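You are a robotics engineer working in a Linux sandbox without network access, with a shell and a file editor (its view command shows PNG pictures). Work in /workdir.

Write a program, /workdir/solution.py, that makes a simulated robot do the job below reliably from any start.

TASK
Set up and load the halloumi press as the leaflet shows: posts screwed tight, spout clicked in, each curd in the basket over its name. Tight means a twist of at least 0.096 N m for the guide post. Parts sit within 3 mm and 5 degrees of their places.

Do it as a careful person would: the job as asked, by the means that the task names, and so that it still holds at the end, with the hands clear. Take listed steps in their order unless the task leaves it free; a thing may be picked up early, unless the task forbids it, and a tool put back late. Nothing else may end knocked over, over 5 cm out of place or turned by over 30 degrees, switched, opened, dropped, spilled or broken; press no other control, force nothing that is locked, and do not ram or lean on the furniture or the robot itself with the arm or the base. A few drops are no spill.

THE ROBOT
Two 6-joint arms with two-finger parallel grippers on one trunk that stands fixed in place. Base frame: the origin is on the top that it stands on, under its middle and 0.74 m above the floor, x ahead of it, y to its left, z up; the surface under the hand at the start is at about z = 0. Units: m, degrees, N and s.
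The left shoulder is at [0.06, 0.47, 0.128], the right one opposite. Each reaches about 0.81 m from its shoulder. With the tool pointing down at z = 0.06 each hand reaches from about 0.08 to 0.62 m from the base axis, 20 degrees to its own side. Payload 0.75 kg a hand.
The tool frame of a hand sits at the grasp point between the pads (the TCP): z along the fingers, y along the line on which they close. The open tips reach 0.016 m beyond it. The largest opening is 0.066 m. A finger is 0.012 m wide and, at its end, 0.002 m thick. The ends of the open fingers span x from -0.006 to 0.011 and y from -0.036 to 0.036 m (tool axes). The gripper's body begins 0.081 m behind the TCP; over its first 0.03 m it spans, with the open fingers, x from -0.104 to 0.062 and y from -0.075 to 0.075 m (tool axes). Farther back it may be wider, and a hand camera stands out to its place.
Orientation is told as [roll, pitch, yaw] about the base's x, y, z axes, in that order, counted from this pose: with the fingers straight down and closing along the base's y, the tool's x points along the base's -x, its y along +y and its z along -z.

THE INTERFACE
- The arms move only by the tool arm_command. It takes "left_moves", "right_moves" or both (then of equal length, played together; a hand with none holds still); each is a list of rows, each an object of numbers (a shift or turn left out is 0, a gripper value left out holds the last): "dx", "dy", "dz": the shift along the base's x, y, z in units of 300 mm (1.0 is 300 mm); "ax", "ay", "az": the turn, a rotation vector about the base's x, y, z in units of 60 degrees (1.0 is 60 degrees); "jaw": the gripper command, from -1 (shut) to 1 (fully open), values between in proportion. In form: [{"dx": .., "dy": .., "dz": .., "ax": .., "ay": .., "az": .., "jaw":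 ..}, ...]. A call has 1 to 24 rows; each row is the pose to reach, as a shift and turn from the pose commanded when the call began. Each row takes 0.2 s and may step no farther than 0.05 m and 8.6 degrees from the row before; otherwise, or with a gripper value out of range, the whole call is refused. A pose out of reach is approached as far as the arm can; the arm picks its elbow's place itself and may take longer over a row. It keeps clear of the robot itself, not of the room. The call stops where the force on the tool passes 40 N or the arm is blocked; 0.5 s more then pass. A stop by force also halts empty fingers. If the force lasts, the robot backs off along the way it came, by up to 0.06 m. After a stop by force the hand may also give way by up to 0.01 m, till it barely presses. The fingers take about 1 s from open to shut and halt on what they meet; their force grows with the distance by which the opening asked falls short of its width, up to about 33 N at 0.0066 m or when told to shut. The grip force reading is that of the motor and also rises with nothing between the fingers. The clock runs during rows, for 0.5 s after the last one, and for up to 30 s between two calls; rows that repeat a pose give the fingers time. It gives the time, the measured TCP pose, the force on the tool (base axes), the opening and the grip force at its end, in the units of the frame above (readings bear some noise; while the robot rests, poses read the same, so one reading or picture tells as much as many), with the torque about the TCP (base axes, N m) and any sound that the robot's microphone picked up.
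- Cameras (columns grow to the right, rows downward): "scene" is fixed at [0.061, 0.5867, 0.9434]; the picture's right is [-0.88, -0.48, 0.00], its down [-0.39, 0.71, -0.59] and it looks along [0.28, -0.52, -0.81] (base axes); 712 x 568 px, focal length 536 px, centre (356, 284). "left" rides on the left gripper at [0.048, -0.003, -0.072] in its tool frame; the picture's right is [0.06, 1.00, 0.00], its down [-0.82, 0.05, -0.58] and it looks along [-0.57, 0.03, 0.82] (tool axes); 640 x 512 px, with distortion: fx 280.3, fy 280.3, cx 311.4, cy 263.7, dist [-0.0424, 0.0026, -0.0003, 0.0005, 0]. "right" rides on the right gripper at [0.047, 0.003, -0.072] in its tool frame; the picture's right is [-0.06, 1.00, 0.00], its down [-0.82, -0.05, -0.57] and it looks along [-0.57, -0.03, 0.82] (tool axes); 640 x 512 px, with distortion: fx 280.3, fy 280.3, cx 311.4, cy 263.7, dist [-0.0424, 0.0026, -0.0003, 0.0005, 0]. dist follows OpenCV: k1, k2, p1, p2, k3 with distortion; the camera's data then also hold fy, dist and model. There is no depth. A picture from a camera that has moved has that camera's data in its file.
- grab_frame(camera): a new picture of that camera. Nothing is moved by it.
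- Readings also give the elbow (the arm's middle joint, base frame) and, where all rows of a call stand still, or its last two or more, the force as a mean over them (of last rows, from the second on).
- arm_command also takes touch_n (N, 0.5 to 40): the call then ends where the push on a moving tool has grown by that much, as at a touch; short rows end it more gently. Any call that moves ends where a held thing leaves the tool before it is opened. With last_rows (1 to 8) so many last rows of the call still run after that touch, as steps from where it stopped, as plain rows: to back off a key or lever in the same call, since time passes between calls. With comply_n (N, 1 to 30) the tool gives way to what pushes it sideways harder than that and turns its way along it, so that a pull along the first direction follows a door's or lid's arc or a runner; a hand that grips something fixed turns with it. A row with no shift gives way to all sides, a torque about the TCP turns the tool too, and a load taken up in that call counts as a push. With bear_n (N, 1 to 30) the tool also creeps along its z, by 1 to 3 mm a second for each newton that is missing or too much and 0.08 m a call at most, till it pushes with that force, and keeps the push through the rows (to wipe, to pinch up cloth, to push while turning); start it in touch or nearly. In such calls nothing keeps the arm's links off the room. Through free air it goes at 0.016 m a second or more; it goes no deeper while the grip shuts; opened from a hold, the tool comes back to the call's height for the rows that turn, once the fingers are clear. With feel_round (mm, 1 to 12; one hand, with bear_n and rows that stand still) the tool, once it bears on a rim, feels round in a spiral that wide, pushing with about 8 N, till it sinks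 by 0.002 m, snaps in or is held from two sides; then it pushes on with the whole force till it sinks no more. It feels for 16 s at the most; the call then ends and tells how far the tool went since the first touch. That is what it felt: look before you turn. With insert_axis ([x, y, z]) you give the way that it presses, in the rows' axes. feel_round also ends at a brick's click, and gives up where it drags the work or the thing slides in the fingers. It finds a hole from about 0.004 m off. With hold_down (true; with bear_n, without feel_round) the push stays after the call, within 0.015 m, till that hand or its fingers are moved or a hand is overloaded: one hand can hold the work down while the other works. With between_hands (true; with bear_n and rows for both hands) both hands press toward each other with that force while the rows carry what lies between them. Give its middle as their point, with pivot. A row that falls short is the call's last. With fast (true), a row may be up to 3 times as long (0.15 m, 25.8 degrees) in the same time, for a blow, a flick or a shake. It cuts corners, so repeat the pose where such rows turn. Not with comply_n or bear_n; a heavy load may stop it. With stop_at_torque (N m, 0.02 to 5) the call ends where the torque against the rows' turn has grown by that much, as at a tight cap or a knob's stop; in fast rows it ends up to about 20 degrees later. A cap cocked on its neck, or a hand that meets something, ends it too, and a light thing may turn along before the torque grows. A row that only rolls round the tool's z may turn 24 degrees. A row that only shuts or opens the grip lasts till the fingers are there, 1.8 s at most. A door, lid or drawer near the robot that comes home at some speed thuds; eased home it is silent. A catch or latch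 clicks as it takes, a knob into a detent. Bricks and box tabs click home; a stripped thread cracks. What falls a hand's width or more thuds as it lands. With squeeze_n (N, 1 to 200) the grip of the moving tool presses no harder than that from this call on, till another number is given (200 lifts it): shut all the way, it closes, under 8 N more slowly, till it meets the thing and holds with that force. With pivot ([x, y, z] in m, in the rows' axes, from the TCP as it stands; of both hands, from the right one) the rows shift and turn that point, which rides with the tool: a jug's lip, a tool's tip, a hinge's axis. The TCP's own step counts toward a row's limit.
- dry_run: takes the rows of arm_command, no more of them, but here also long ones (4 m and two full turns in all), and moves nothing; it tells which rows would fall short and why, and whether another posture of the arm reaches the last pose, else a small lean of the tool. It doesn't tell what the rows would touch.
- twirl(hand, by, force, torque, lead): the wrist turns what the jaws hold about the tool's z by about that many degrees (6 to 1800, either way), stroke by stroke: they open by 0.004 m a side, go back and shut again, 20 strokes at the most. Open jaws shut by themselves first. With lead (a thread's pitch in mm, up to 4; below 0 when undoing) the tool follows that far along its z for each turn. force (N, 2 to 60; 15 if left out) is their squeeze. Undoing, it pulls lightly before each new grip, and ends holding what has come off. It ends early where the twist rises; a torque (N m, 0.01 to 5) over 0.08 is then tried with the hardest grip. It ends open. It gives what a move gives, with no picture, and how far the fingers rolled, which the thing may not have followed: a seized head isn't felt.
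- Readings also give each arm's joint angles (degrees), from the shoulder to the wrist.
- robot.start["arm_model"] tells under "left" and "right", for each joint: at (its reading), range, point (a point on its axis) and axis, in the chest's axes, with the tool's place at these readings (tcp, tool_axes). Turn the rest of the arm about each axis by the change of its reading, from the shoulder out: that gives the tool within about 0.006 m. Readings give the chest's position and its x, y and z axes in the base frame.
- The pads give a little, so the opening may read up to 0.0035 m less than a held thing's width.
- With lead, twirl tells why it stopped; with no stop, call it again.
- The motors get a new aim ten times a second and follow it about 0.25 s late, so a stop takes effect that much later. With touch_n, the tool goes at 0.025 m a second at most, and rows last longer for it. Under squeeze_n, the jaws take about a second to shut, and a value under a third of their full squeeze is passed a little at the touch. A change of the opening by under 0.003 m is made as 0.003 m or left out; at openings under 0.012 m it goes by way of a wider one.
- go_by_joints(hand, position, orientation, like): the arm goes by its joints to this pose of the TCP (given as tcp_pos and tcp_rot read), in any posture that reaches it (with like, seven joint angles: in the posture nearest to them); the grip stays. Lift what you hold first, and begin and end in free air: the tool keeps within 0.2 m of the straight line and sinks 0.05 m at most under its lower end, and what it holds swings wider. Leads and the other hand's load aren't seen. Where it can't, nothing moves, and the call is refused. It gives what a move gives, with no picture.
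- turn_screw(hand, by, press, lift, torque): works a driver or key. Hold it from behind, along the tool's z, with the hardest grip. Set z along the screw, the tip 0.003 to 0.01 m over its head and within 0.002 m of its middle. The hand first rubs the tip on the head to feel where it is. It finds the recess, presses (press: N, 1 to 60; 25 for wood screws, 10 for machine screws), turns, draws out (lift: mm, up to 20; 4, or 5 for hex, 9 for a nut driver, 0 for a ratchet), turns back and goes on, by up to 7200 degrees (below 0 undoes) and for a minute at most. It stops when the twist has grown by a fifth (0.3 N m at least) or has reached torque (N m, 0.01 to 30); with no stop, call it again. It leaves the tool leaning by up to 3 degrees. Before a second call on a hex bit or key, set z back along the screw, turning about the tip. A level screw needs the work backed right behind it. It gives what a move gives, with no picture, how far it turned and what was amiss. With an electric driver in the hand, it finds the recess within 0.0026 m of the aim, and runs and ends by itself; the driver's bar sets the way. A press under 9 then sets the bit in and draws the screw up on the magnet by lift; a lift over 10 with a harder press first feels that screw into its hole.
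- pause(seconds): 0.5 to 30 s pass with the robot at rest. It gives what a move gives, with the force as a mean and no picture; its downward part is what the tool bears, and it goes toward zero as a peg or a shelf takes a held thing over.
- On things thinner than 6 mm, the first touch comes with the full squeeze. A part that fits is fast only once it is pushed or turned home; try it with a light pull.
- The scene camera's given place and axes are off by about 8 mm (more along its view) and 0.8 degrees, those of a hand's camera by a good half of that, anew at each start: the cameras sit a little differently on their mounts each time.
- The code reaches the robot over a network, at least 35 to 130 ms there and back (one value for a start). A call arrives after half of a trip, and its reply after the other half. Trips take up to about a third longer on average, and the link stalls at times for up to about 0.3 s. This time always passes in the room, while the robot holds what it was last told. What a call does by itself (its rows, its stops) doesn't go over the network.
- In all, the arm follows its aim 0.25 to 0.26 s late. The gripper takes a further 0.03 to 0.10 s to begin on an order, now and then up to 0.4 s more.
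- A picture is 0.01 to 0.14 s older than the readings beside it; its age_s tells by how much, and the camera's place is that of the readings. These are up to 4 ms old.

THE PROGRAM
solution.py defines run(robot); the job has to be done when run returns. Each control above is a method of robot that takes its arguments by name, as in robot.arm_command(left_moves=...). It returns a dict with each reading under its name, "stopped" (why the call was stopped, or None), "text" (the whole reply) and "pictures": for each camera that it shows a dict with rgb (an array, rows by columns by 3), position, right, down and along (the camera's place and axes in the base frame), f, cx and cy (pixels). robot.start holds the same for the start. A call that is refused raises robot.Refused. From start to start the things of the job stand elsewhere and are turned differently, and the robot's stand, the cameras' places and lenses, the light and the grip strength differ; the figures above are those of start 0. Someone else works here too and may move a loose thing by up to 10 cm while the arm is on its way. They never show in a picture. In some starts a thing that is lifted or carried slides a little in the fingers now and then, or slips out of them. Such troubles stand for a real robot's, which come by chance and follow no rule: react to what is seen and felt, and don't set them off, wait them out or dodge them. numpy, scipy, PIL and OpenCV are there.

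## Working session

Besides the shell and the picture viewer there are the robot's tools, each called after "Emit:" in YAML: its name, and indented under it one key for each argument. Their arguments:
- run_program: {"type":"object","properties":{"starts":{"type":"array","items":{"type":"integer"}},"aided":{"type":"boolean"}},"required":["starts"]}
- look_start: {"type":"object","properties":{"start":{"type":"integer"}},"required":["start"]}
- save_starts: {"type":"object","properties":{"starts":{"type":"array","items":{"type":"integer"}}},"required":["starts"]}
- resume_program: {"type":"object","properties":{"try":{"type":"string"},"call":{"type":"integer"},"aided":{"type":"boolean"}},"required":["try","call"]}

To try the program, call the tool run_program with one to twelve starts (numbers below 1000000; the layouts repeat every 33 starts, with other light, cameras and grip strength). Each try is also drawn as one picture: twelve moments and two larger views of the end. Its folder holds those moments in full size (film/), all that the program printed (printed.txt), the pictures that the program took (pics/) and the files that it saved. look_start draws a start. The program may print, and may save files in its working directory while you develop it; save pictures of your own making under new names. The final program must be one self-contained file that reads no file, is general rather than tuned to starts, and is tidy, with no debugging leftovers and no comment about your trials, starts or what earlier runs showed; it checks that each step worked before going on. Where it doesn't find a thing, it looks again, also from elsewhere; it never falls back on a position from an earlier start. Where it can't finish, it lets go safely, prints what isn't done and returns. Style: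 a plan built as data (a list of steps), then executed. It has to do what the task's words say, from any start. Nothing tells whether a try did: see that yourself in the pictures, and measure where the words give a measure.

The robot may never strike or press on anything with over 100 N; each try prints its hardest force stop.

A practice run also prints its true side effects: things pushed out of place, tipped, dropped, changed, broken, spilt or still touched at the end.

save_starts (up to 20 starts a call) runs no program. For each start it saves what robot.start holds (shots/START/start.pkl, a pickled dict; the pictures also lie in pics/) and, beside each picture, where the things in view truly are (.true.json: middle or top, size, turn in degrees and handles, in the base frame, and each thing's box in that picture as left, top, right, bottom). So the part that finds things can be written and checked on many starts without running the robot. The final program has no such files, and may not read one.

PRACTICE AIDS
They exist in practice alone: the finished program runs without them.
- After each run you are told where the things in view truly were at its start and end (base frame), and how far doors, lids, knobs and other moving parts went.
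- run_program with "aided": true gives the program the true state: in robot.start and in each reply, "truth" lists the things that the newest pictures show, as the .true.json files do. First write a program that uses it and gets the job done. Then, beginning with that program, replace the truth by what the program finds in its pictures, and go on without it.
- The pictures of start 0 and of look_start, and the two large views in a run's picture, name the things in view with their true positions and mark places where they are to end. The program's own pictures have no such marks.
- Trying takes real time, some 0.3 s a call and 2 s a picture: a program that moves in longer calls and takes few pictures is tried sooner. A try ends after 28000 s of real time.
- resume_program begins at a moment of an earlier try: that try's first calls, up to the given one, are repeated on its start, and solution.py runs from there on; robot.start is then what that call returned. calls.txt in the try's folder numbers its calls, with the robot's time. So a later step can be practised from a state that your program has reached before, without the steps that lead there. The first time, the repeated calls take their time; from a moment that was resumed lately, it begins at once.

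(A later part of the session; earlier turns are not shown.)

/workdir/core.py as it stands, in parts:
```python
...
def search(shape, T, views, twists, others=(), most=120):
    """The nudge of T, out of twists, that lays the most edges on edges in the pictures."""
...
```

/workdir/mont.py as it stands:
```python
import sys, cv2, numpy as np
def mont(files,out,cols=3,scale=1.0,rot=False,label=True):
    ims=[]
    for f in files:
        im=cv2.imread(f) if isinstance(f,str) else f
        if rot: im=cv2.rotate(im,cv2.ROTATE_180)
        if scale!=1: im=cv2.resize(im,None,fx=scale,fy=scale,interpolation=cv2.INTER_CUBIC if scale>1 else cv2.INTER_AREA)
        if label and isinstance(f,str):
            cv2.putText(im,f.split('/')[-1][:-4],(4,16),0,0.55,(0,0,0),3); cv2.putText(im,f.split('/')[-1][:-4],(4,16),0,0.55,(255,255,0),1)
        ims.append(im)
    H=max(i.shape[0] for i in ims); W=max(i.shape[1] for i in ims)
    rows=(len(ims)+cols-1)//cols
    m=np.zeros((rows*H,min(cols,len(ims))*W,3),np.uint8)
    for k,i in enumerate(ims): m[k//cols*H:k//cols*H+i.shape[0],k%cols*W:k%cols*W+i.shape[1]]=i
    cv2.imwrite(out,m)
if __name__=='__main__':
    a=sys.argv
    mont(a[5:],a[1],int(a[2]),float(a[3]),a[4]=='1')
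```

View /workdir/v/m.png

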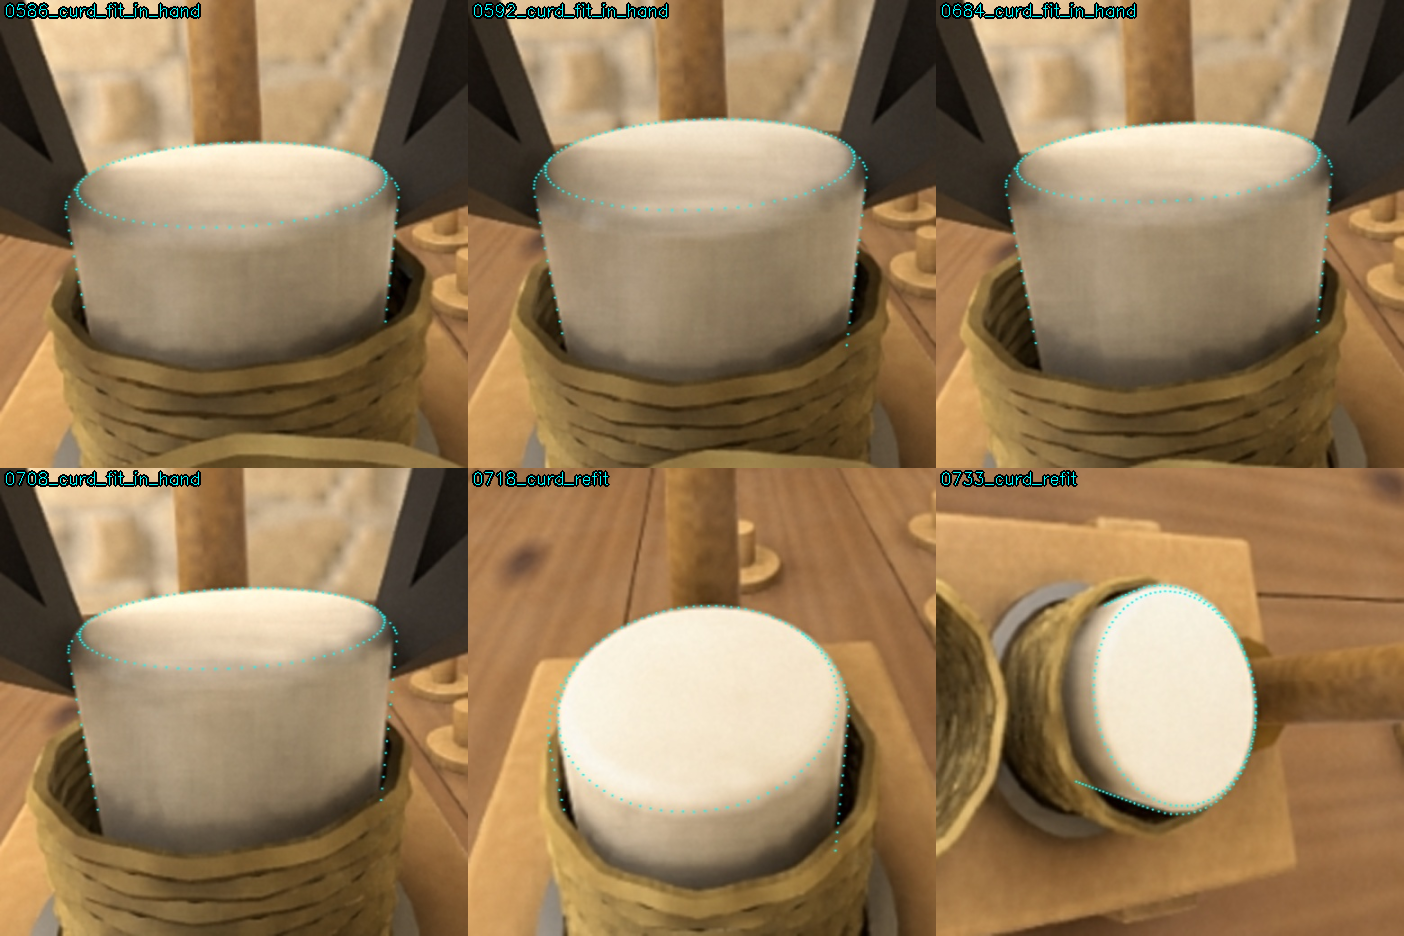

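```bash
cd /workdir && awk -F'[][]' '$2>=590' runs/027_start2/log.txt | cut -c1-230 | head -70; echo; awk -F'[][]' '$2>=872' runs/027_start1/log.txt | cut -c1-200 | head -30
```

```text
[590]     fit_in_hand basket found 0.66 moved [-1.6  0.5  3.4 -0.1  1.4  0.2]
[595]     fit_in_hand basket found 0.66 moved [-0.2  0.2  0.5 -0.1 -0.1  0.1]
[595]     follow_board board found 0.65 moved [ 0.1  0.5  0.  -0.   0.  -0.1]
[595]       board at [450.7   8.6  -1.3] 4.18
[598]     settle [  2.7   1.9 -10.7] -> [ 0.4 -0.2 -0.3 -0.2 -0.1 -0.1] in 3
[600]     lower to 0: -1.1 lateral [-0.6 -0.4 -0.6 -1.2] z [-0.8  2.4] rot [-1.1 -0.2 -0.3] w 56.8 f 9.3 F [-0.6  2.  -2.9] M [-0.1, -0.06, -0.03]
[604]     follow_board board found 0.72 moved [-0.2  0.   0.  -0.   0.  -0.1]
[604]       board at [450.5   8.6  -1.3] 4.10
[604]     refit basket found 0.66 moved [ 0.   1.6 -1.3 -0.2  0.   0. ]
[604]       merit 0.71
[604]     place basket [ 0.2  1.5 -1.3 -0.2  0.   0. ] True
[604] === STEP 8 Step(kind='curd', seat=(0, 99, 89), yaw=0.0, fastening='') friction [0.22, 0.34, 0.04, 0.07, 0.16, 0.15] [0.19, 0.27, 0.18, 0.04, 0.1, 0.15]
[604] SAVED 
[604] curd plain [ 621.7 -314.5   22. ] right tilt 56/56 pinch [-0.  0. 42.] cost 8.9 -> [443.4 107.3  87.7] final
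[611]     refit curd found 0.45 moved [-0.1 -4.4 -0.  -0.   0.   0. ]
[611]       merit 0.51
[613]     settle [-1.   0.9  0.5] -> [ 0.5 -0.1  0.2 -0.2 -0.5 -0.3] in 1
[614]     refit curd found 0.37 moved [-0.1 -2.5 -0.  -0.  -0.  -0. ]
[614]       merit 0.39
[614] TROUBLE step 8 curd the curd isn't where it was
[628] curd plain [ 622.3 -314.3   22. ] right tilt 56/56 pinch [-0.  0. 42.] cost 8.9 -> [443.4 107.3  87.7] final
[633]     refit curd found 0.47 moved [-0.7 -4.4 -0.  -0.   0.   0. ]
[633]       merit 0.54
[635]     settle [-1.   0.2 -0.5] -> [ 0.5  0.5  0.8  0.1 -0.4 -0.5] in 1
[636]     refit curd found 0.36 moved [-0.  -4.3 -0.  -0.   0.   0. ]
[636]       merit 0.38
[636] TROUBLE step 8 curd the curd isn't where it was
[650] curd plain [ 622.6 -314.4   22. ] right tilt 56/56 pinch [-0.  0. 42.] cost 8.9 -> [443.4 107.3  87.7] final
[655]     refit curd found 0.45 moved [-1.3 -4.7 -0.  -0.   0.   0. ]
[655]       merit 0.50
[658]     settle [ 1.3 -0.4  1.9] -> [ 0.  -0.2 -0.4  0.2  0.3 -0.2] in 2
[659]     refit curd found 0.39 moved [-0.1 -3.9 -0.  -0.  -0.   0. ]
[659]       merit 0.41
[662]     settle [-1.1  0.6 -3.4] -> [-0.3  0.2  0.3 -0.1 -0.4 -0.1] in 2
[663]     grip w 46.5 f 6.7 F [ 0.8 -0.4  0. ] M [-0.04, 0.04, 0.04]
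[665]     fit_in_hand curd found 0.48 moved [-0.1 -0.1  3.  -0.2  0.1  0.2]
[670]     fit_in_hand curd found 0.58 moved [ 0.4 -0.1  0.2  0.   0.4 -0. ]
[670]     follow_board board found 0.88 moved [-3.3 -1.  -0.   0.  -0.  -0. ]
[670]       board at [447.1   7.6  -1.3] 4.09
[673]     settle [-1.5 -1.7 -8.9] -> [ 0.1 -0.   0.2  0.3 -0.4  0. ] in 3
[681]     lower to 6: 5.2 lateral [ 0.4  0.9  0.3  0.2  0.7  0.4 -0.2  0.6  0.7  0.9  0.8 -0.8  0.5 -0.6  0.6  0.8] z [-1.4  1.8  1.4  1.2  2.8 -1.2 -3.2  0.8] rot [ 0.8 -0.7  0.1] w 46.5 f 7.3 F [-2.4 -5.6 -2.1] M [0.1, 0.08, 0.0
[682]     fit_in_hand curd found 0.62 moved [ 0.2  0.1 -0.6  0.   1.1 -0. ]
[682]     follow_board board found 0.49 moved [ 3.   1.8  0.  -0.   0.   0. ]
[682]       board at [450.2   9.4  -1.3] 4.10
[687]     settle [4.6 3.1 0.6] -> [ 0.5  0.1  0.2  0.8 -0.7  0.2] in 5
[690]     lower to 0: 3.1 lateral [-0.7 -1.  -0.5 -1.5 -0.8 -0.8] z [-2.2 -3.2 -5.1] rot [-0.1  0.2  0. ] w 46.5 f 7.4 F [-2.9 -5.8 -0.7] M [0.09, -0.06, 0.03]
[692]     fit_in_hand curd found 0.62 moved [ 0.3 -0.2  0.3 -0.   0.2  0.1]
[692]     follow_board board found 0.63 moved [-0.2 -0.4  0.   0.   0.  -0. ]
[692]       board at [450.    9.   -1.3] 4.10
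[697]     settle [-1.7 -1.  -1.2] -> [-0.   0.4 -0.3  0.4 -0.4 -0.1] in 5
[700]     lower to 0: 3.7 lateral [-0.2  0.6 -0.3 -0.8 -0.7 -1.5] z [-1.4 -2.7 -5.7] rot [0.3 0.1 0.3] w 46.5 f 7.2 F [1.5 3.2 0.3] M [-0.05, 0.09, -0.1]
[702]     fit_in_hand curd found 0.59 moved [ 0.3  0.3 -0.4 -0.1  0.   0.1]
[702]     follow_board board found 0.64 moved [-0.2  0.5  0.1  0.   0.   0. ]
[702]       board at [449.7   9.6  -1.2] 4.12
[705]     settle [ 0.9  1.9 -1.7] -> [ 0.4  0.1  0.4 -0.1  0.  -0.2] in 3
[708]     lower to 0: 3.4 lateral [-0.1 -0.3 -0.1 -0.7 -0.2 -0.8] z [-1.6 -3.3 -5.4] rot [-0.2  0.2  0. ] w 46.5 f 6.9 F [-4.  -7.7 -0.5] M [0.11, -0.03, 0.03]
[710]     fit_in_hand curd found 0.57 moved [-0.6 -0.1  0.8  0.  -1.5  0. ]
[710]     follow_board board found 0.65 moved [ 0.1 -0.5  0.1  0.   0.   0. ]
[710]       board at [449.8   9.1  -1.1] 4.13
[716]     settle [-3.2 -3.9 -0.8] -> [-0.1  0.5 -0.5  0.1  0.2  0.3] in 6
[720]     lower to 0: 1.4 lateral [-0.   1.1 -0.3  0.3  0.3  0.2  1.1 -0.7] z [-2.7 -3.5 -3.6 -5.4] rot [ 0.  -0.1  0.3] w 46.2 f 6.7 F [-1.2 -2.4 -0.2] M [0.14, -0.02, 0.02]
[724]     follow_board board found 0.66 moved [-3.2 -1.9 -0.  -0.  -0.  -0. ]
[724]       board at [446.6   7.2  -1.1] 4.12
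[724]     refit curd found 0.62 moved [ 0.4  3.2  1.4  1.6 -2.6  0. ]
[724]       merit 0.68
[724]     place curd [ 1.6  3.7  1.4  1.4 -2.7  0. ] False
[735]     follow_board board found 0.54 moved [ 2.6  0.9 -0.  -0.  -0.   0.1]
[735]       board at [449.2   8.1  -1.2] 4.21
[735]     refit curd found 0.49 moved [ 1.4  3.9  0.4  4.6 -0.8 -0. ]
[735]       merit 0.57

[874]     follow_board board found 0.60 moved [-0.1  0.2 -0.  -0.  -0.  -0.1]
[874]       board at [476.6  61.   -0.1] 2.54
[874]     refit curd found 0.54 moved [0.5 1.1 1.6 0.2 0.3 0. ]
[874]       merit 0.62
[874]     place curd [0.5 1.1 1.6 0.2 0.3 0. ] True
[874] === STEP 11 Step(kind='curd', seat=(0, -99, 89), yaw=0.0, fastening='') friction [0.3, 0.22, 0.19, 0.07, 0.16, 0.0] [0.27, 0.32, 0.07, 0.06, 0.15, 0.0]
[874] SAVED 
[874] curd chilli [ 715.6 -359.5   22. ] right tilt 32/32 pinch [ 0. -0. 42.] cost 12.2 -> [481.  -37.9  88.9] final
[879]     refit curd found 0.45 moved [-2.1 -0.3  0.   0.  -0.  -0. ]
[879]       merit 0.44
[881]     settle [ 0.4 -0.3 -1.9] -> [ 0.1  0.1  1.  -0.1 -0.1  0.2] in 1
[882]     refit curd found 0.37 moved [-0.1 -0.1  0.   0.  -0.   0. ]
[882]       merit 0.32
[882] TROUBLE step 11 curd the curd isn't where it was
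[913] curd chilli [ 713.8 -360.6   22. ] right tilt 32/32 pinch [ 0. -0. 42.] cost 12.0 -> [481.  -37.9  88.9] final
[918]     refit curd found 0.49 moved [-0.4  0.9  0.  -0.  -0.   0. ]
[918]       merit 0.49
[921]     settle [0.6 0.3 1.6] -> [-0.1 -0.2 -0.6 -0.  -0.3  0. ] in 2
[922]     refit curd found 0.40 moved [ 0.3 -0.1  0.   0.   0.   0. ]
[922]       merit 0.35
[922] TROUBLE step 11 curd the curd isn't where it was
[953] curd chilli [ 714.  -360.6   22. ] right tilt 32/32 pinch [ 0. -0. 42.] cost 12.0 -> [481.  -37.9  88.9] final
[958]     refit curd found 0.41 moved [-0.5  0.8  0.  -0.  -0.   0. ]
[958]       merit 0.41
[961]     settle [-1.3  0.1  0.5] -> [ 0.2  0.3 -0.6  0.1 -0.2 -0. ] in 2
[962]     refit curd found 0.40 moved [ 0.1  0.1  0.   0.  -0.  -0. ]
[962]       merit 0.34
[962] TROUBLE step 11 curd the curd isn't where it was
```

```bash
cd /workdir && awk -F'[][]' '$2>=50' runs/027_start3/log.txt | cut -c1-200 | head -110
```

```text
[57] calibrated 0.17
[65] {99: 'plain', 33: 'mint', -33: 'plain', -99: 'chilli'} [('plain', False), ('mint', False), ('chilli', False), ('plain', False)]
[65] === STEP 0 Step(kind='post', seat=(0, 157, 86), yaw=0.0, fastening='screw') friction [0.35, 0.21, 0.08, 0.07, 0.08, 0.05] [0.27, 0.29, 0.21, 0.09, 0.11, 0.03]
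[65] SAVED 
[65] post  [ 480.9 -440.4   12.7] right tilt 34/60 pinch [ 0.  0. 45.] cost 7.3 -> [472.9  58.7  86. ] final
[70]     refit post found 0.97 moved [ 0.4  0.9  0.  -0.   0.  -0.2]
[70]       merit 1.13
[72]     settle [-0.5 -0.7  0.2] -> [-0.2  0.5 -0.7  0.2 -0.  -0. ] in 1
[73]     refit post found 0.94 moved [ 0.   0.1  0.   0.  -0.  -0. ]
[73]       merit 1.10
[74]     settle [-0.1 -0.2 -0. ] -> [-0.1 -0.2 -0.  -0.1  0.1  0.2] in 0
[75]     grip w 16.6 f 33.1 F [-0.4  1.1 -0.4] M [-0.04, -0.05, -0.06]
[77]     fit_in_hand post found 0.84 moved [ 0.   0.5 -0.4 -0.   0.1  0.1]
[82]     fit_in_hand post found 0.88 moved [ 0.6  0.1 -0.1  0.  -0.3 -0. ]
[82]     follow_board board found 0.56 moved [-0.4  0.2 -0.  -0.  -0.  -0. ]
[82]       board at [467.6 -98.   -0. ] -1.79
[85]     settle [ -0.6  -0.5 -13.1] -> [ 0.2  0.1 -0.6 -0.1 -0.1  0.2] in 3
[90]     lower to 0: 3.7 lateral [ 0.6  0.7 -0.1  0.3  0.9 -0.1 -0.4 -0.2 -0.3 -0.6] z [ 0.6 -0.5 -1.9 -3.6 -5.7] rot [-0.4  0.6  0.1] w 16.6 f 33.4 F [2.9 5.3 1. ] M [0.03, 0.0, -0.06]
[102]     refit post found 0.78 moved [ 1.7  0.7 -0.  -0.  -0.  -0. ]
[102]       merit 0.83
[105]     settle [ 21.3   6.3 -57.7] -> [-0.1  0.2 -0.1 -0.3 -0.4 -0.1] in 3
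[106]     stroke Mz 0.09 w 38.1 off [-1.4  1.3 -0.9]
[107]     stroke Mz 0.03 w 38.1 off [-1.5 -1.2 -0.5]
[108]     stroke Mz 0.10 w 38.1 off [ 0.1  1.  -1.2]
[109]     stroke Mz 0.13 w 38.1 off [-0.3 -1.4 -1.7]
[113]     refit post found 0.71 moved [ 0.5  0.4 -0.  -0.   0.  -0. ]
[113]       merit 0.68
[113]     settle [-0.7  0.1 -0.4] -> [-0.7  0.1 -0.4 -0.   0.1  0.1] in 0
[114]     grip w 16.6 f 32.6 F [ 2.8 -4.   1.6] M [0.17, 0.01, -0.01]
[115]     stroke Mz 0.09 w 17.0 off [-0.6  2.1 -0.1]
[116]     stroke Mz 0.07 w 17.0 off [ 1.2  2.8 -0.2]
[117]     stroke Mz 0.09 w 17.0 off [ 3.4  2.9 -0.2]
[118]     stroke Mz 0.12 w 17.0 off [ 5.1  3.5 -0.3]
[122]     refit post found 0.75 moved [-1.7  1.3 -0.5  0.   0.  -0. ]
[122]       merit 0.78
[124]     settle [-2.6 -1.  -3.1] -> [ 0.3  0.  -1.3  0.1 -0.7 -0. ] in 2
[125]     grip w 17.0 f 32.8 F [-5.5  7.3  0.8] M [-0.1, -0.15, -0.06]
[126]     stroke Mz 0.13 w 17.0 off [ 0.6  1.4 -2.4]
[127]     stroke Mz 0.07 w 17.0 off [ 1.2  2.5 -2.3]
[128]     stroke Mz 0.10 w 17.0 off [ 2.4  3.2 -2.2]
[129]     stroke Mz 0.14 w 17.0 off [ 3.8  3.5 -2.2]
[133]     refit post found 0.68 moved [-0.9  0.4 -0.2 -0.  -0.  -0. ]
[133]       merit 0.64
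[140]     settle [-3.  -0.7  2.2] -> [-0.1 -1.7 -0.4  0.5 -0.3  0.3] in 7
[141]     grip w 16.6 f 33.2 F [-3.4  4.2  0.4] M [-0.03, -0.18, -0.08]
[142]     stroke Mz 0.10 w 16.6 off [ 0.1  0.9 -0.2]
[143]     stroke Mz 0.05 w 16.6 off [ 1.1  2.1 -0.2]
[144]     stroke Mz 0.11 w 16.6 off [ 2.8  2.  -0.5]
[145]     stroke Mz 0.15 w 16.6 off [ 4.2  2.3 -0.4]
[149]     refit post found 0.50 moved [ 3.   3.1  0.8 -0.  -0.  -0. ]
[149]       merit 0.47
[156]     settle [1.3 0.7 5.5] -> [-2.  -1.7  2.4 -0.  -0.8 -0.1] in 7
[157]     grip w 15.2 f 32.7 F [ 2.7 -3.5  0. ] M [0.03, 0.08, 0.1]
[158]     stroke Mz 0.18 w 14.4 off [-0.7  2.4 -0.4]
[159]     stroke Mz 0.09 w 14.1 off [ 4.1  5.4 -0.6]
[160]     stroke Mz 0.16 w 14.1 off [ 9.8  8.8 -0.3]
[161]     stroke Mz 0.14 w 14.1 off [ 4.4  3.8 -0.2]
[165]     refit post found 0.24 moved [-2.7 -7.3 -0.3  0.  -0.   0. ]
[165]       merit 0.22
[165] TROUBLE step 0 post the post isn't seen on its stud
[169]     refit post found 0.22 moved [3.8 7.9 1.5 0.  0.  0. ]
[169]       merit 0.24
[169] TROUBLE step 0 post the post isn't seen on its stud
[173]     refit post found 0.25 moved [3.5 7.9 1.1 0.  0.  0. ]
[173]       merit 0.25
[173] TROUBLE step 0 post the post isn't seen on its stud
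```

```bash
cd /workdir/runs; python3 /workdir/mont.py /workdir/v/m.png 3 0.9 0 027_start2/ov/0611_curd_refit.jpg 027_start2/ov/0614_curd_refit.jpg 027_start2/ov/0665_curd_fit_in_hand.jpg 027_start1/ov/0882_curd_refit.jpg 027_start3/ov/0122_post_refit.jpg 027_start3/ov/0149_post_refit.jpg
```

```text
(no output)
```

View /workdir/v/m.png

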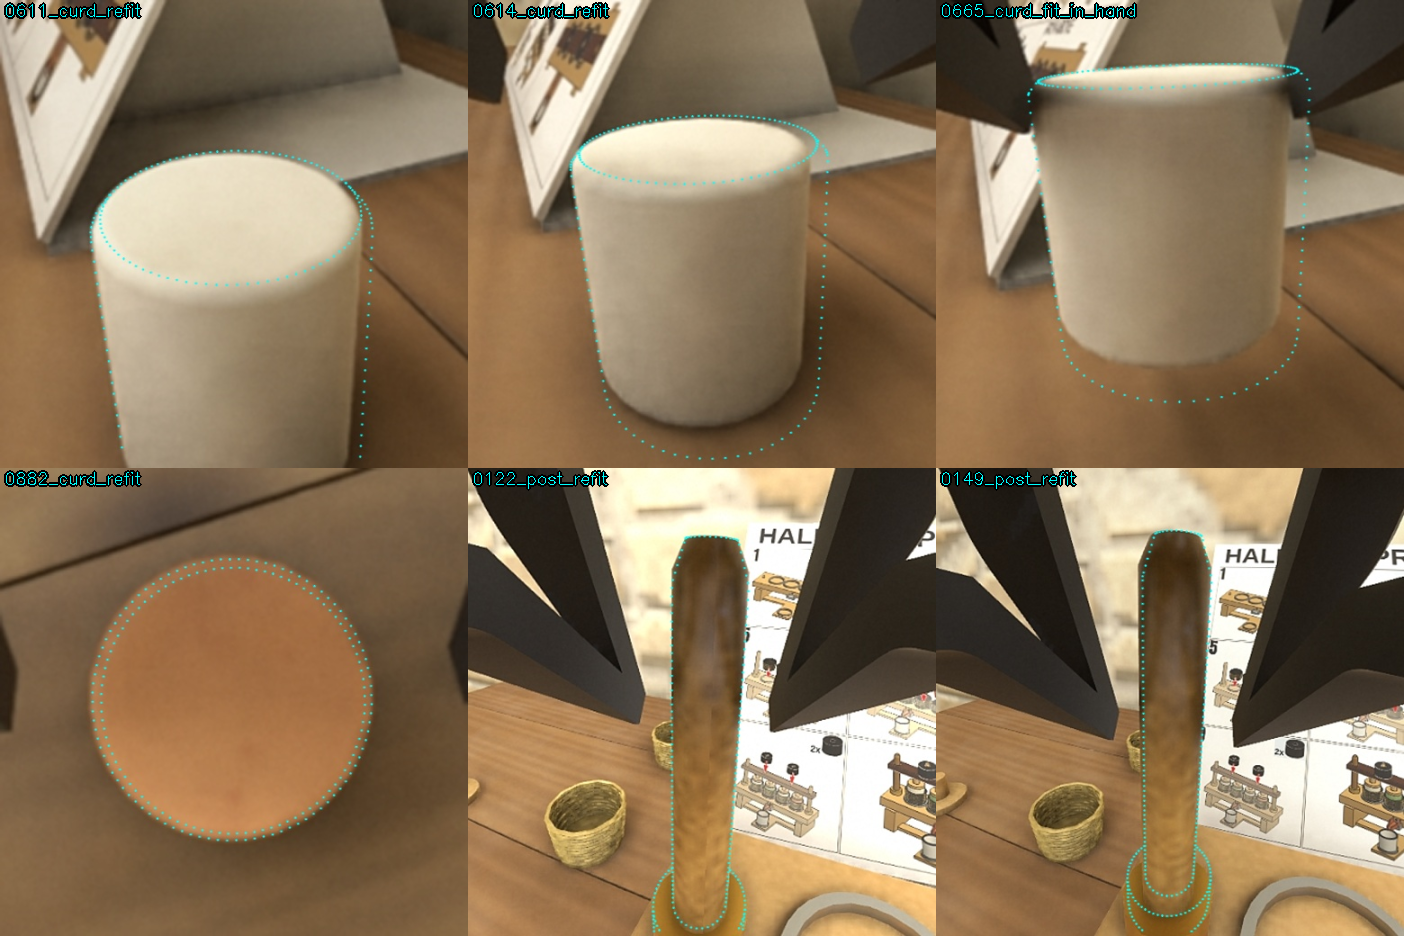

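```bash
cd /workdir/runs; ls 027_start3/pics | tail -24 | tr '\n' ' '; du -sh 027_start1; df -h /workdir | tail -1; python3 /workdir/mont.py /workdir/v/m.png 3 0.9 0 027_start3/ov/0102_post_refit.jpg 027_start3/ov/0113_post_refit.jpg 027_start3/ov/0133_post_refit.jpg 027_start3/ov/0149_post_refit.jpg 027_start3/ov/0165_post_refit.jpg 027_start3/ov/0169_post_refit.jpg
```

```text
093_right.json 093_right.png 098_right.json 098_right.png 104_right.json 104_right.png 117_right.json 117_right.png 127_left.json 127_left.png 140_left.json 140_left.png 150_left.json 150_left.png 162_left.json 162_left.png 180_left.json 180_left.png 197_left.json 197_left.png 202_left.json 202_left.png 206_left.json 206_left.png 92M	027_start1
/dev/vda        252G  3.5G   78G   5% /
```

View /workdir/v/m.png

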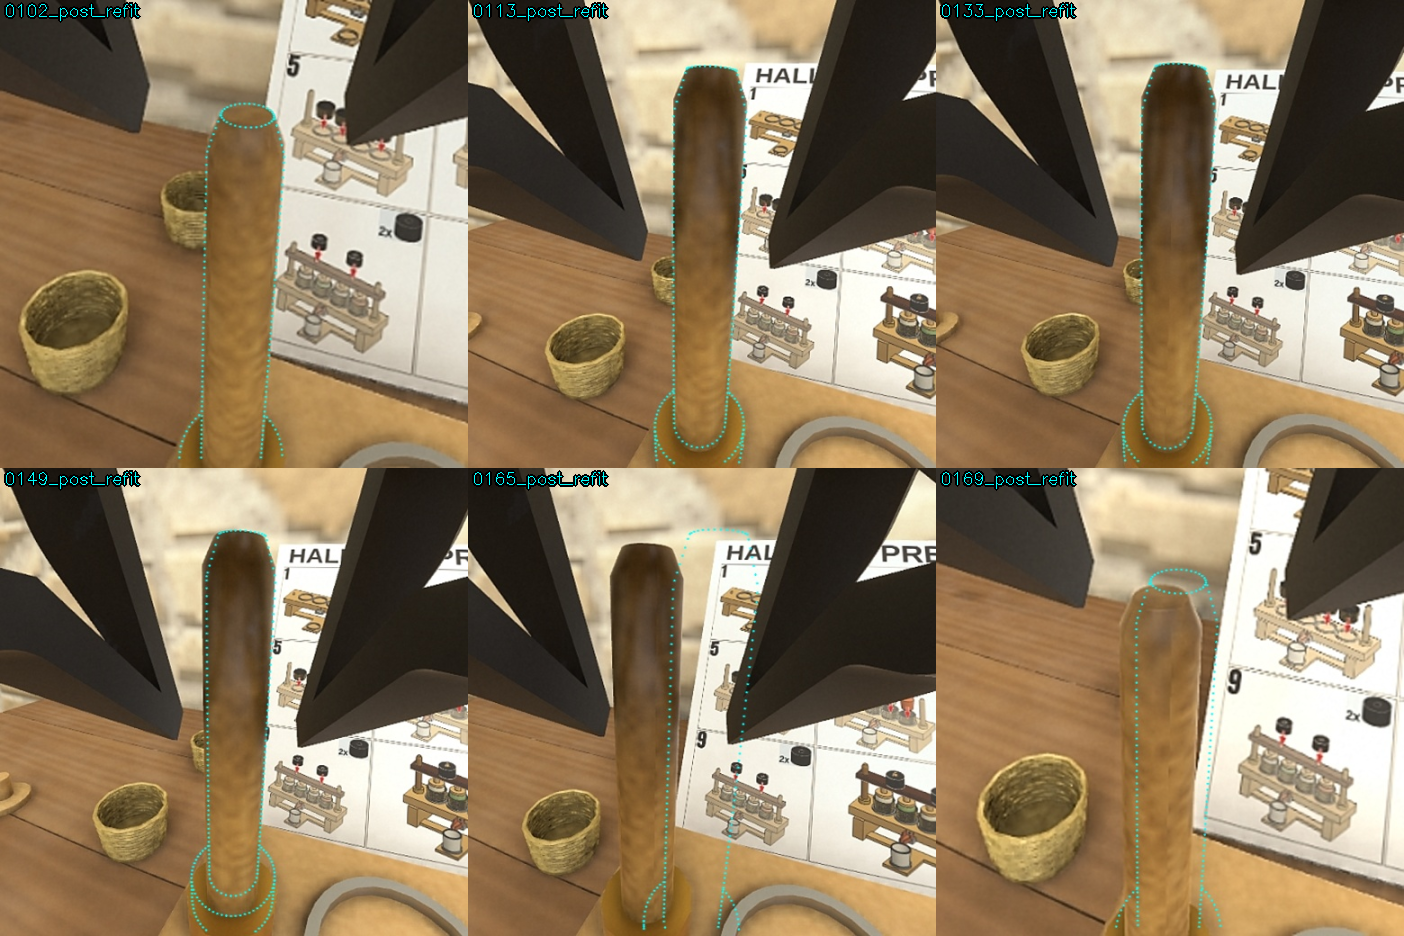

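```bash
cd /workdir/runs; cat > ../strokes.py <<'E'
import sys,re
for f in sys.argv[1:]:
    print(f); line=''
    for l in open(f):
        if 'STEP 2' in l: break
        m=re.search(r'stroke Mz (\S+) w (\S+) off \[(.*)\]',l)
        if m: line+=' %s(%s)'%(m[1][-3:],' '.join('%.0f'%float(x) for x in m[3].split())); w=m[2]; continue
        if line: print('      w',w,line); line=''
        if re.search('refit post|STEP|TROUBLE|lower|!!|board at|place post|^\S+ post',l): print(re.sub(r'\s+',' ',l)[:150])
E
python3 ../strokes.py 027_start1/log.txt 027_start21/log.txt
```

```text
027_start1/log.txt
[65] === STEP 0 Step(kind='post', seat=(0, 157, 86), yaw=0.0, fastening='screw') friction [0.33, 0.23, 0.19, 0.0, 0.07, 0.1] [0.25, 0.21, 0.25, 0.06, 
[65] post [ 557.1 -317.2 12.3] right tilt 28/66 pinch [ 0. 0. 45.] cost 12.0 -> [270. 55. 0.] 
[71] refit post found 0.96 moved [-0.6 -0.8 0. -0. 0. 0.2] 
[73] refit post found 0.88 moved [-0.1 -0.2 0. -0. 0. 0.1] 
[87] lower to 0: 0.4 lateral [-0.1 -0. ] z [0.4] rot [ 0.3 -0.2 0.1] w 16.7 f 32.7 F [-1.5 -2. -2. ] M [0.09, 0.01, -0.11] 
[90] post [270.3 55.4 62.9] left tilt 0/0 pinch [ 0. 0. 45.] cost 4.0 -> [466.7 217. 86. ] final 
[97] refit post found 0.68 moved [-0.2 -1.3 -0. 0. -0. -0.2] 
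[99] refit post found 0.62 moved [ 0.1 -0.2 -0. -0. -0. 0.1] 
[109] board at [475.4 59.9 -0.1] 3.11 
[116] lower to 0: 4.2 lateral [ 0.1 0.1 0.3 -0.5 0.3 0.2 0.3 0.1 0.3 0.1] z [ 0.3 0.1 -2.6 -4.2 -6.2] rot [0.1 0.1 0.2] w 16.7 f 32.7 F [-2.3 2.4 2.9]
[124] refit post found 0.80 moved [ 0.4 0.1 0. 0. -0. 0. ] 
      w 39.7  .11(-0 -1 -0) .10(0 2 -0) .14(-0 -3 0) .11(-0 2 -1)
[136] refit post found 0.67 moved [-0.1 -0.1 0.2 0. -0. 0. ] 
      w 16.9  .12(-0 -1 0) .11(0 -0 0) .09(1 1 1) .13(1 0 1)
[146] refit post found 0.68 moved [-0.3 0.6 -0.1 0. -0. 0. ] 
      w 16.7  .11(0 -0 -0) .09(0 -0 0) .14(0 -0 0) .11(0 -0 1)
[157] refit post found 0.75 moved [-0. 0.5 -1.6 0. -0. 0. ] 
      w 16.9  .10(-0 -0 -1) .13(-0 0 -0) .11(2 0 -0) .15(-1 -0 -0)
[172] refit post found 0.79 moved [ 1. 1.3 -1.4 0. -0. -0. ] 
      w 16.9  .08(0 1 -0) .07(1 0 0) .11(2 -0 0) .11(0 -1 0)
[186] refit post found 0.80 moved [-0.1 0.5 -0.7 0. -0. 0. ] 
      w 16.9  .08(0 0 0) .28(1 -0 0) .23(0 -1 -0) .29(0 0 -1)
[198] refit post found 0.75 moved [ 0.4 0.2 -0.3 0. -0. 0. ] 
      w 16.9  .29(-0 -0 -1) .34(-0 -0 -1) .22(-0 -1 -0) .30(-0 -1 -0)
[230] board at [475.4 63.5 -0.1] 2.84 
[230] board at [475.4 63.5 -0.2] 2.82 
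[230] board at [475.4 63.6 -0.3] 2.84 
[230] refit post found 0.83 moved [-0.2 -0. -0.5 -0.1 -0. 0. ] 
[230] place post [-0.2 -0.1 -0.5 -0.1 -0. 0. ] True 
[230] === STEP 1 Step(kind='post', seat=(0, -157, 86), yaw=0.0, fastening='screw') friction [0.38, 0.27, 0.22, 0.01, 0.16, 0.03] [0.28, 0.24, 0.13, 0.
[230] post [ 375.9 -323.3 11.7] right tilt 34/60 pinch [ 0. 0. 45.] cost 7.3 -> [483.2 -93.3 85.7] final 
[235] refit post found 0.96 moved [-0.2 0.4 0. 0. -0. -0.2] 
[238] refit post found 0.91 moved [ 0.1 -0.3 0. 0. -0. 0.1] 
[247] board at [475.9 64.1 -0.3] 2.79 
[254] lower to 0: 3.8 lateral [ 0.4 0.4 -0.9 0.1 0. -0.1 -0. -0.3 -0.1 -0.3] z [ 0.6 -0.3 -1.4 -3.8 -5.8] rot [-0.7 -0.2 -0.4] w 16.7 f 32.6 F [-3.7 -
[263] refit post found 0.73 moved [ 0.1 -0.2 0.6 0. -0. -0. ] 
      w 36.9  .09(-1 0 1) .07(-0 -1 2) .07(0 -0 -0) .09(-0 0 -0)
[272] refit post found 0.74 moved [ 0.2 0.3 -0. 0. -0. -0. ] 
      w 16.9  .13(0 0 -0) .04(0 0 0) .10(0 0 0) .08(-0 -0 0)
[282] refit post found 0.70 moved [ 0.2 -0.3 -1.2 0. -0. -0. ] 
      w 16.7  .12(0 0 1) .05(0 0 1) .06(1 0 1) .09(1 -0 1)
[292] refit post found 0.69 moved [-0. -0. -0.2 0. -0. -0. ] 
      w 16.9  .13(-0 -0 0) .05(-0 -0 1) .07(0 0 1) .08(-0 -0 1)
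[302] refit post found 0.73 moved [ 0.3 -0.2 -0.3 0. -0. -0. ] 
      w 16.9  .10(1 0 -1) .09(1 0 -1) .07(1 -0 -0) .09(0 -0 -0)
[313] refit post found 0.69 moved [-0.1 0.2 -0.6 0. -0. -0. ] 
      w 16.7  .12(0 0 -0) .05(1 0 0) .11(0 -0 0) .08(0 -0 0)
[323] refit post found 0.75 moved [ 0. 0.1 -0.3 0. -0. -0. ] 
      w 16.9  .06(-0 -0 1) .03(-0 0 1) .11(0 0 1) .11(-0 0 1)
[333] refit post found 0.72 moved [-0.2 -0.7 -0.4 0. -0. -0. ] 
      w 16.9  .08(-0 -0 2) .05(-0 -0 2) .11(1 1 2) .13(1 0 2)
[343] refit post found 0.69 moved [-1.6 -0.8 -0.5 -0. -0. -0. ] 
      w 16.7  .11(-0 1 -0) .07(-0 0 -0) .08(-0 -0 -0) .10(-0 -0 -0)
[354] refit post found 0.72 moved [ 1.1 0.1 -0.4 0. -0. -0. ] 
      w 16.9  .16(0 0 0) .06(0 0 0) .13(0 0 0) .25(-0 0 0)
[366] refit post found 0.73 moved [ 0.2 -0.1 -0.3 -0. -0. -0. ] 
      w 16.9  .26(0 -1 -0) .23(-0 -1 -0) .33(-0 0 -0) .25(-1 1 -1)
[390] board at [475.9 61.8 -0.3] 2.64 
[390] board at [475.9 61.8 -0.2] 2.63 
[390] board at [475.9 61.8 -0.2] 2.63 
[390] refit post found 0.82 moved [-0.4 -0. 0.7 0.6 -0.1 -0. ] 
[390] place post [-0.3 0.6 0.7 0.5 -0.2 -0. ] True 
027_start21/log.txt
[63] === STEP 0 Step(kind='post', seat=(0, 157, 86), yaw=0.0, fastening='screw') friction [0.3, 0.27, 0.11, 0.09, 0.12, 0.03] [0.23, 0.25, 0.23, 0.02,
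[129] post [ 156.9 -257. 13.3] right tilt 27/66 pinch [ 0. 0. 45.] cost 8.8 -> [508.6 119.7 86. ] final 
[132] refit post found 0.87 moved [ 0.9 1. -0. -0. 0. -0.5] 
[135] refit post found 0.89 moved [ 0. 0.2 -0. -0. 0. 0.1] 
[145] board at [496.3 -36.6 -0. ] -4.08 
[152] lower to 0: 4.2 lateral [-0.3 -0.5 -0.2 -0.3 0.2 -0.8 -0.2 -1.2 -0.2 -1.3] z [-0.6 -0.2 -1.8 -4.2 -6.2] rot [-0.3 0.5 0.3] w 16.8 f 33.0 F [-1.3
[164] refit post found 0.67 moved [ 0.3 -0.6 -0.3 -0. -0. 0. ] 
      w 38.0  .10(1 0 0) .03(-1 -1 -0) .13(1 0 -1) .12(1 -1 -0)
[173] refit post found 0.60 moved [-0.3 -0.4 -0.2 -0. -0. -0. ] 
      w 16.8  .13(0 0 1) .05(-0 0 1) .12(1 0 1) .11(0 0 1)
[185] refit post found 0.57 moved [-0.4 0.2 -0.3 -0. -0. -0. ] 
      w 16.8  .17(0 1 -0) .04(-0 0 0) .08(0 0 0) .13(0 0 0)
[197] refit post found 0.57 moved [-0.4 0.5 -0.5 -0. -0. -0. ] 
      w 16.8  .10(-0 1 1) .06(-0 1 1) .16(1 0 1) .14(1 1 1)
[207] refit post found 0.62 moved [-1.1 0.5 -0.5 -0. -0. -0. ] 
      w 16.8  .12(-0 1 2) .10(-0 1 2) .07(1 0 2) .09(1 0 2)
[217] refit post found 0.53 moved [-1.1 1.3 -0.5 -0. -0. -0. ] 
      w 16.8  .11(1 0 -0) .06(-0 -0 0) .13(0 0 0) .12(-0 0 0)
[227] refit post found 0.57 moved [-0.1 0.6 -0.3 -0. -0. 0. ] 
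      w 16.8  .08(-1 1 -1) .03(-1 1 -1) .14(1 1 -1) .18(1 1 -1)
[238] refit post found 0.59 moved [-0.6 0.3 -0.2 -0. -0. -0. ] 
      w 16.8  .10(-0 0 -0) .07(-0 1 -0) .07(0 0 0) .11(1 1 0)
[247] refit post found 0.57 moved [-0.4 0.6 -0.8 -0. 0. 0. ] 
      w 16.8  .11(0 0 0) .04(0 0 0) .11(0 0 1) .13(0 1 0)
[257] refit post found 0.64 moved [-0.3 -0. -0.2 -0. -0. -0. ] 
      w 16.8  .10(-0 1 -1) .03(-0 1 -1) .11(0 1 -0) .33(0 1 -0)
[268] refit post found 0.60 moved [-0.4 0.4 -0.5 -0. -0. -0. ] 
      w 16.8  .18(-1 1 -1) .30(1 -0 -0) .36(0 0 -0) .28(-0 -1 -0)
[277] refit post found 0.56 moved [ 0.2 -0.2 0.1 -0. -0. -0. ] 
      w 16.8  .20(-2 0 -1) .27(-0 0 -1) .31(0 1 -0) .34(0 0 -0)
[302] board at [495.8 -31.8 0. ] -2.69 
[302] board at [495.8 -31.9 0.1] -2.69 
[302] board at [495.8 -31.9 0.2] -2.68 
[302] refit post found 0.88 moved [-0.1 -0.1 -0.3 -0.3 -0. -0. ] 
[302] place post [-0.1 -0.4 -0.3 -0.3 -0. -0. ] True 
[302] === STEP 1 Step(kind='post', seat=(0, -157, 86), yaw=0.0, fastening='screw') friction [0.65, 0.42, 0.22, 0.08, 0.13, 0.07] [0.2, 0.3, 0.05, 0.06
[302] post [ 435.1 -499.2 13.8] right tilt 17/78 pinch [ 0. 0. 45.] cost 8.6 -> [ 488.4 -188.7 86.2] final 
[305] refit post found 0.85 moved [ 0.7 0.2 0. -0. 0. 0.2] 
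[307] refit post found 0.75 moved [ 0.7 -0.1 0. -0. 0. 0.1] 
[319] board at [496.8 -31.7 0.1] -2.72 
[327] lower to 0: 3.0 lateral [-0.7 -0.2 0.7 0.3 0.6 -0.9 0.5 -0.9 0.3 -0.9] z [-1.8 -0.5 -1.2 -3.2 -5. ] rot [ 0.1 0.1 -0.5] w 16.8 f 32.7 F [ 1.1 -0
[338] refit post found 0.75 moved [-2.9 -0.7 0.8 -0. -0. -0. ] 
      w 36.8  .11(-0 -0 0) .08(0 0 -0) .10(-2 -1 0) .04(0 -0 -1)
[350] refit post found 0.63 moved [ 0.2 -0.2 1.2 -0. 0. -0. ] 
      w 16.8  .08(-1 -2 -1) .09(-0 0 -1) .07(-1 2 -1) .16(1 4 -0)
[361] refit post found 0.63 moved [-3.1 -1.3 -0.8 -0. 0. -0. ] 
      w 16.8  .13(-1 -1 -0) .10(-2 -0 0) .11(1 1 0) .08(1 2 1)
[374] refit post found 0.52 moved [-2.2 -0.3 -0.6 -0. -0. 0. ] 
      w 16.8  .15(1 -1 -0) .09(-1 -0 0) .09(1 1 0) .11(1 2 -1)
[386] refit post found 0.61 moved [-2.8 -0.5 -1. -0. 0. -0. ] 
      w 16.8  .12(1 -0 1) .13(-0 0 1) .07(-0 1 1) .15(0 2 1)
[398] refit post found 0.64 moved [-1.9 -0.4 -1. -0. 0. -0. ] 
      w 17.1  .10(1 0 1) .26(0 0 2) .24(-0 2 2) .35(0 4 0)
[409] refit post found 0.48 moved [-0.8 -0.5 0.1 -0. -0. -0. ] 
      w 5.2  .15(-3 8 -2) .36(-3 8 -1) .50(6 -8 -2)
[415] !! stopped in row 13 (right hand): the held thing left the tool; the commanded pose is now the measured one 
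[415] TROUBLE step 1 post the right arm was stopped: stopped in row 13 (right hand): the held thing left the tool; the commanded pose is now the measu
[415] TROUBLE step 1 post the right arm has no clear way 
[415] TROUBLE step 1 post the right arm has no clear way /workdir/runs/../strokes.py:9: SyntaxWarning: invalid escape sequence '\S'
  if re.search('refit post|STEP|TROUBLE|lower|!!|board at|place post|^\S+ post',l): print(re.sub(r'\s+',' ',l)[:150])
```

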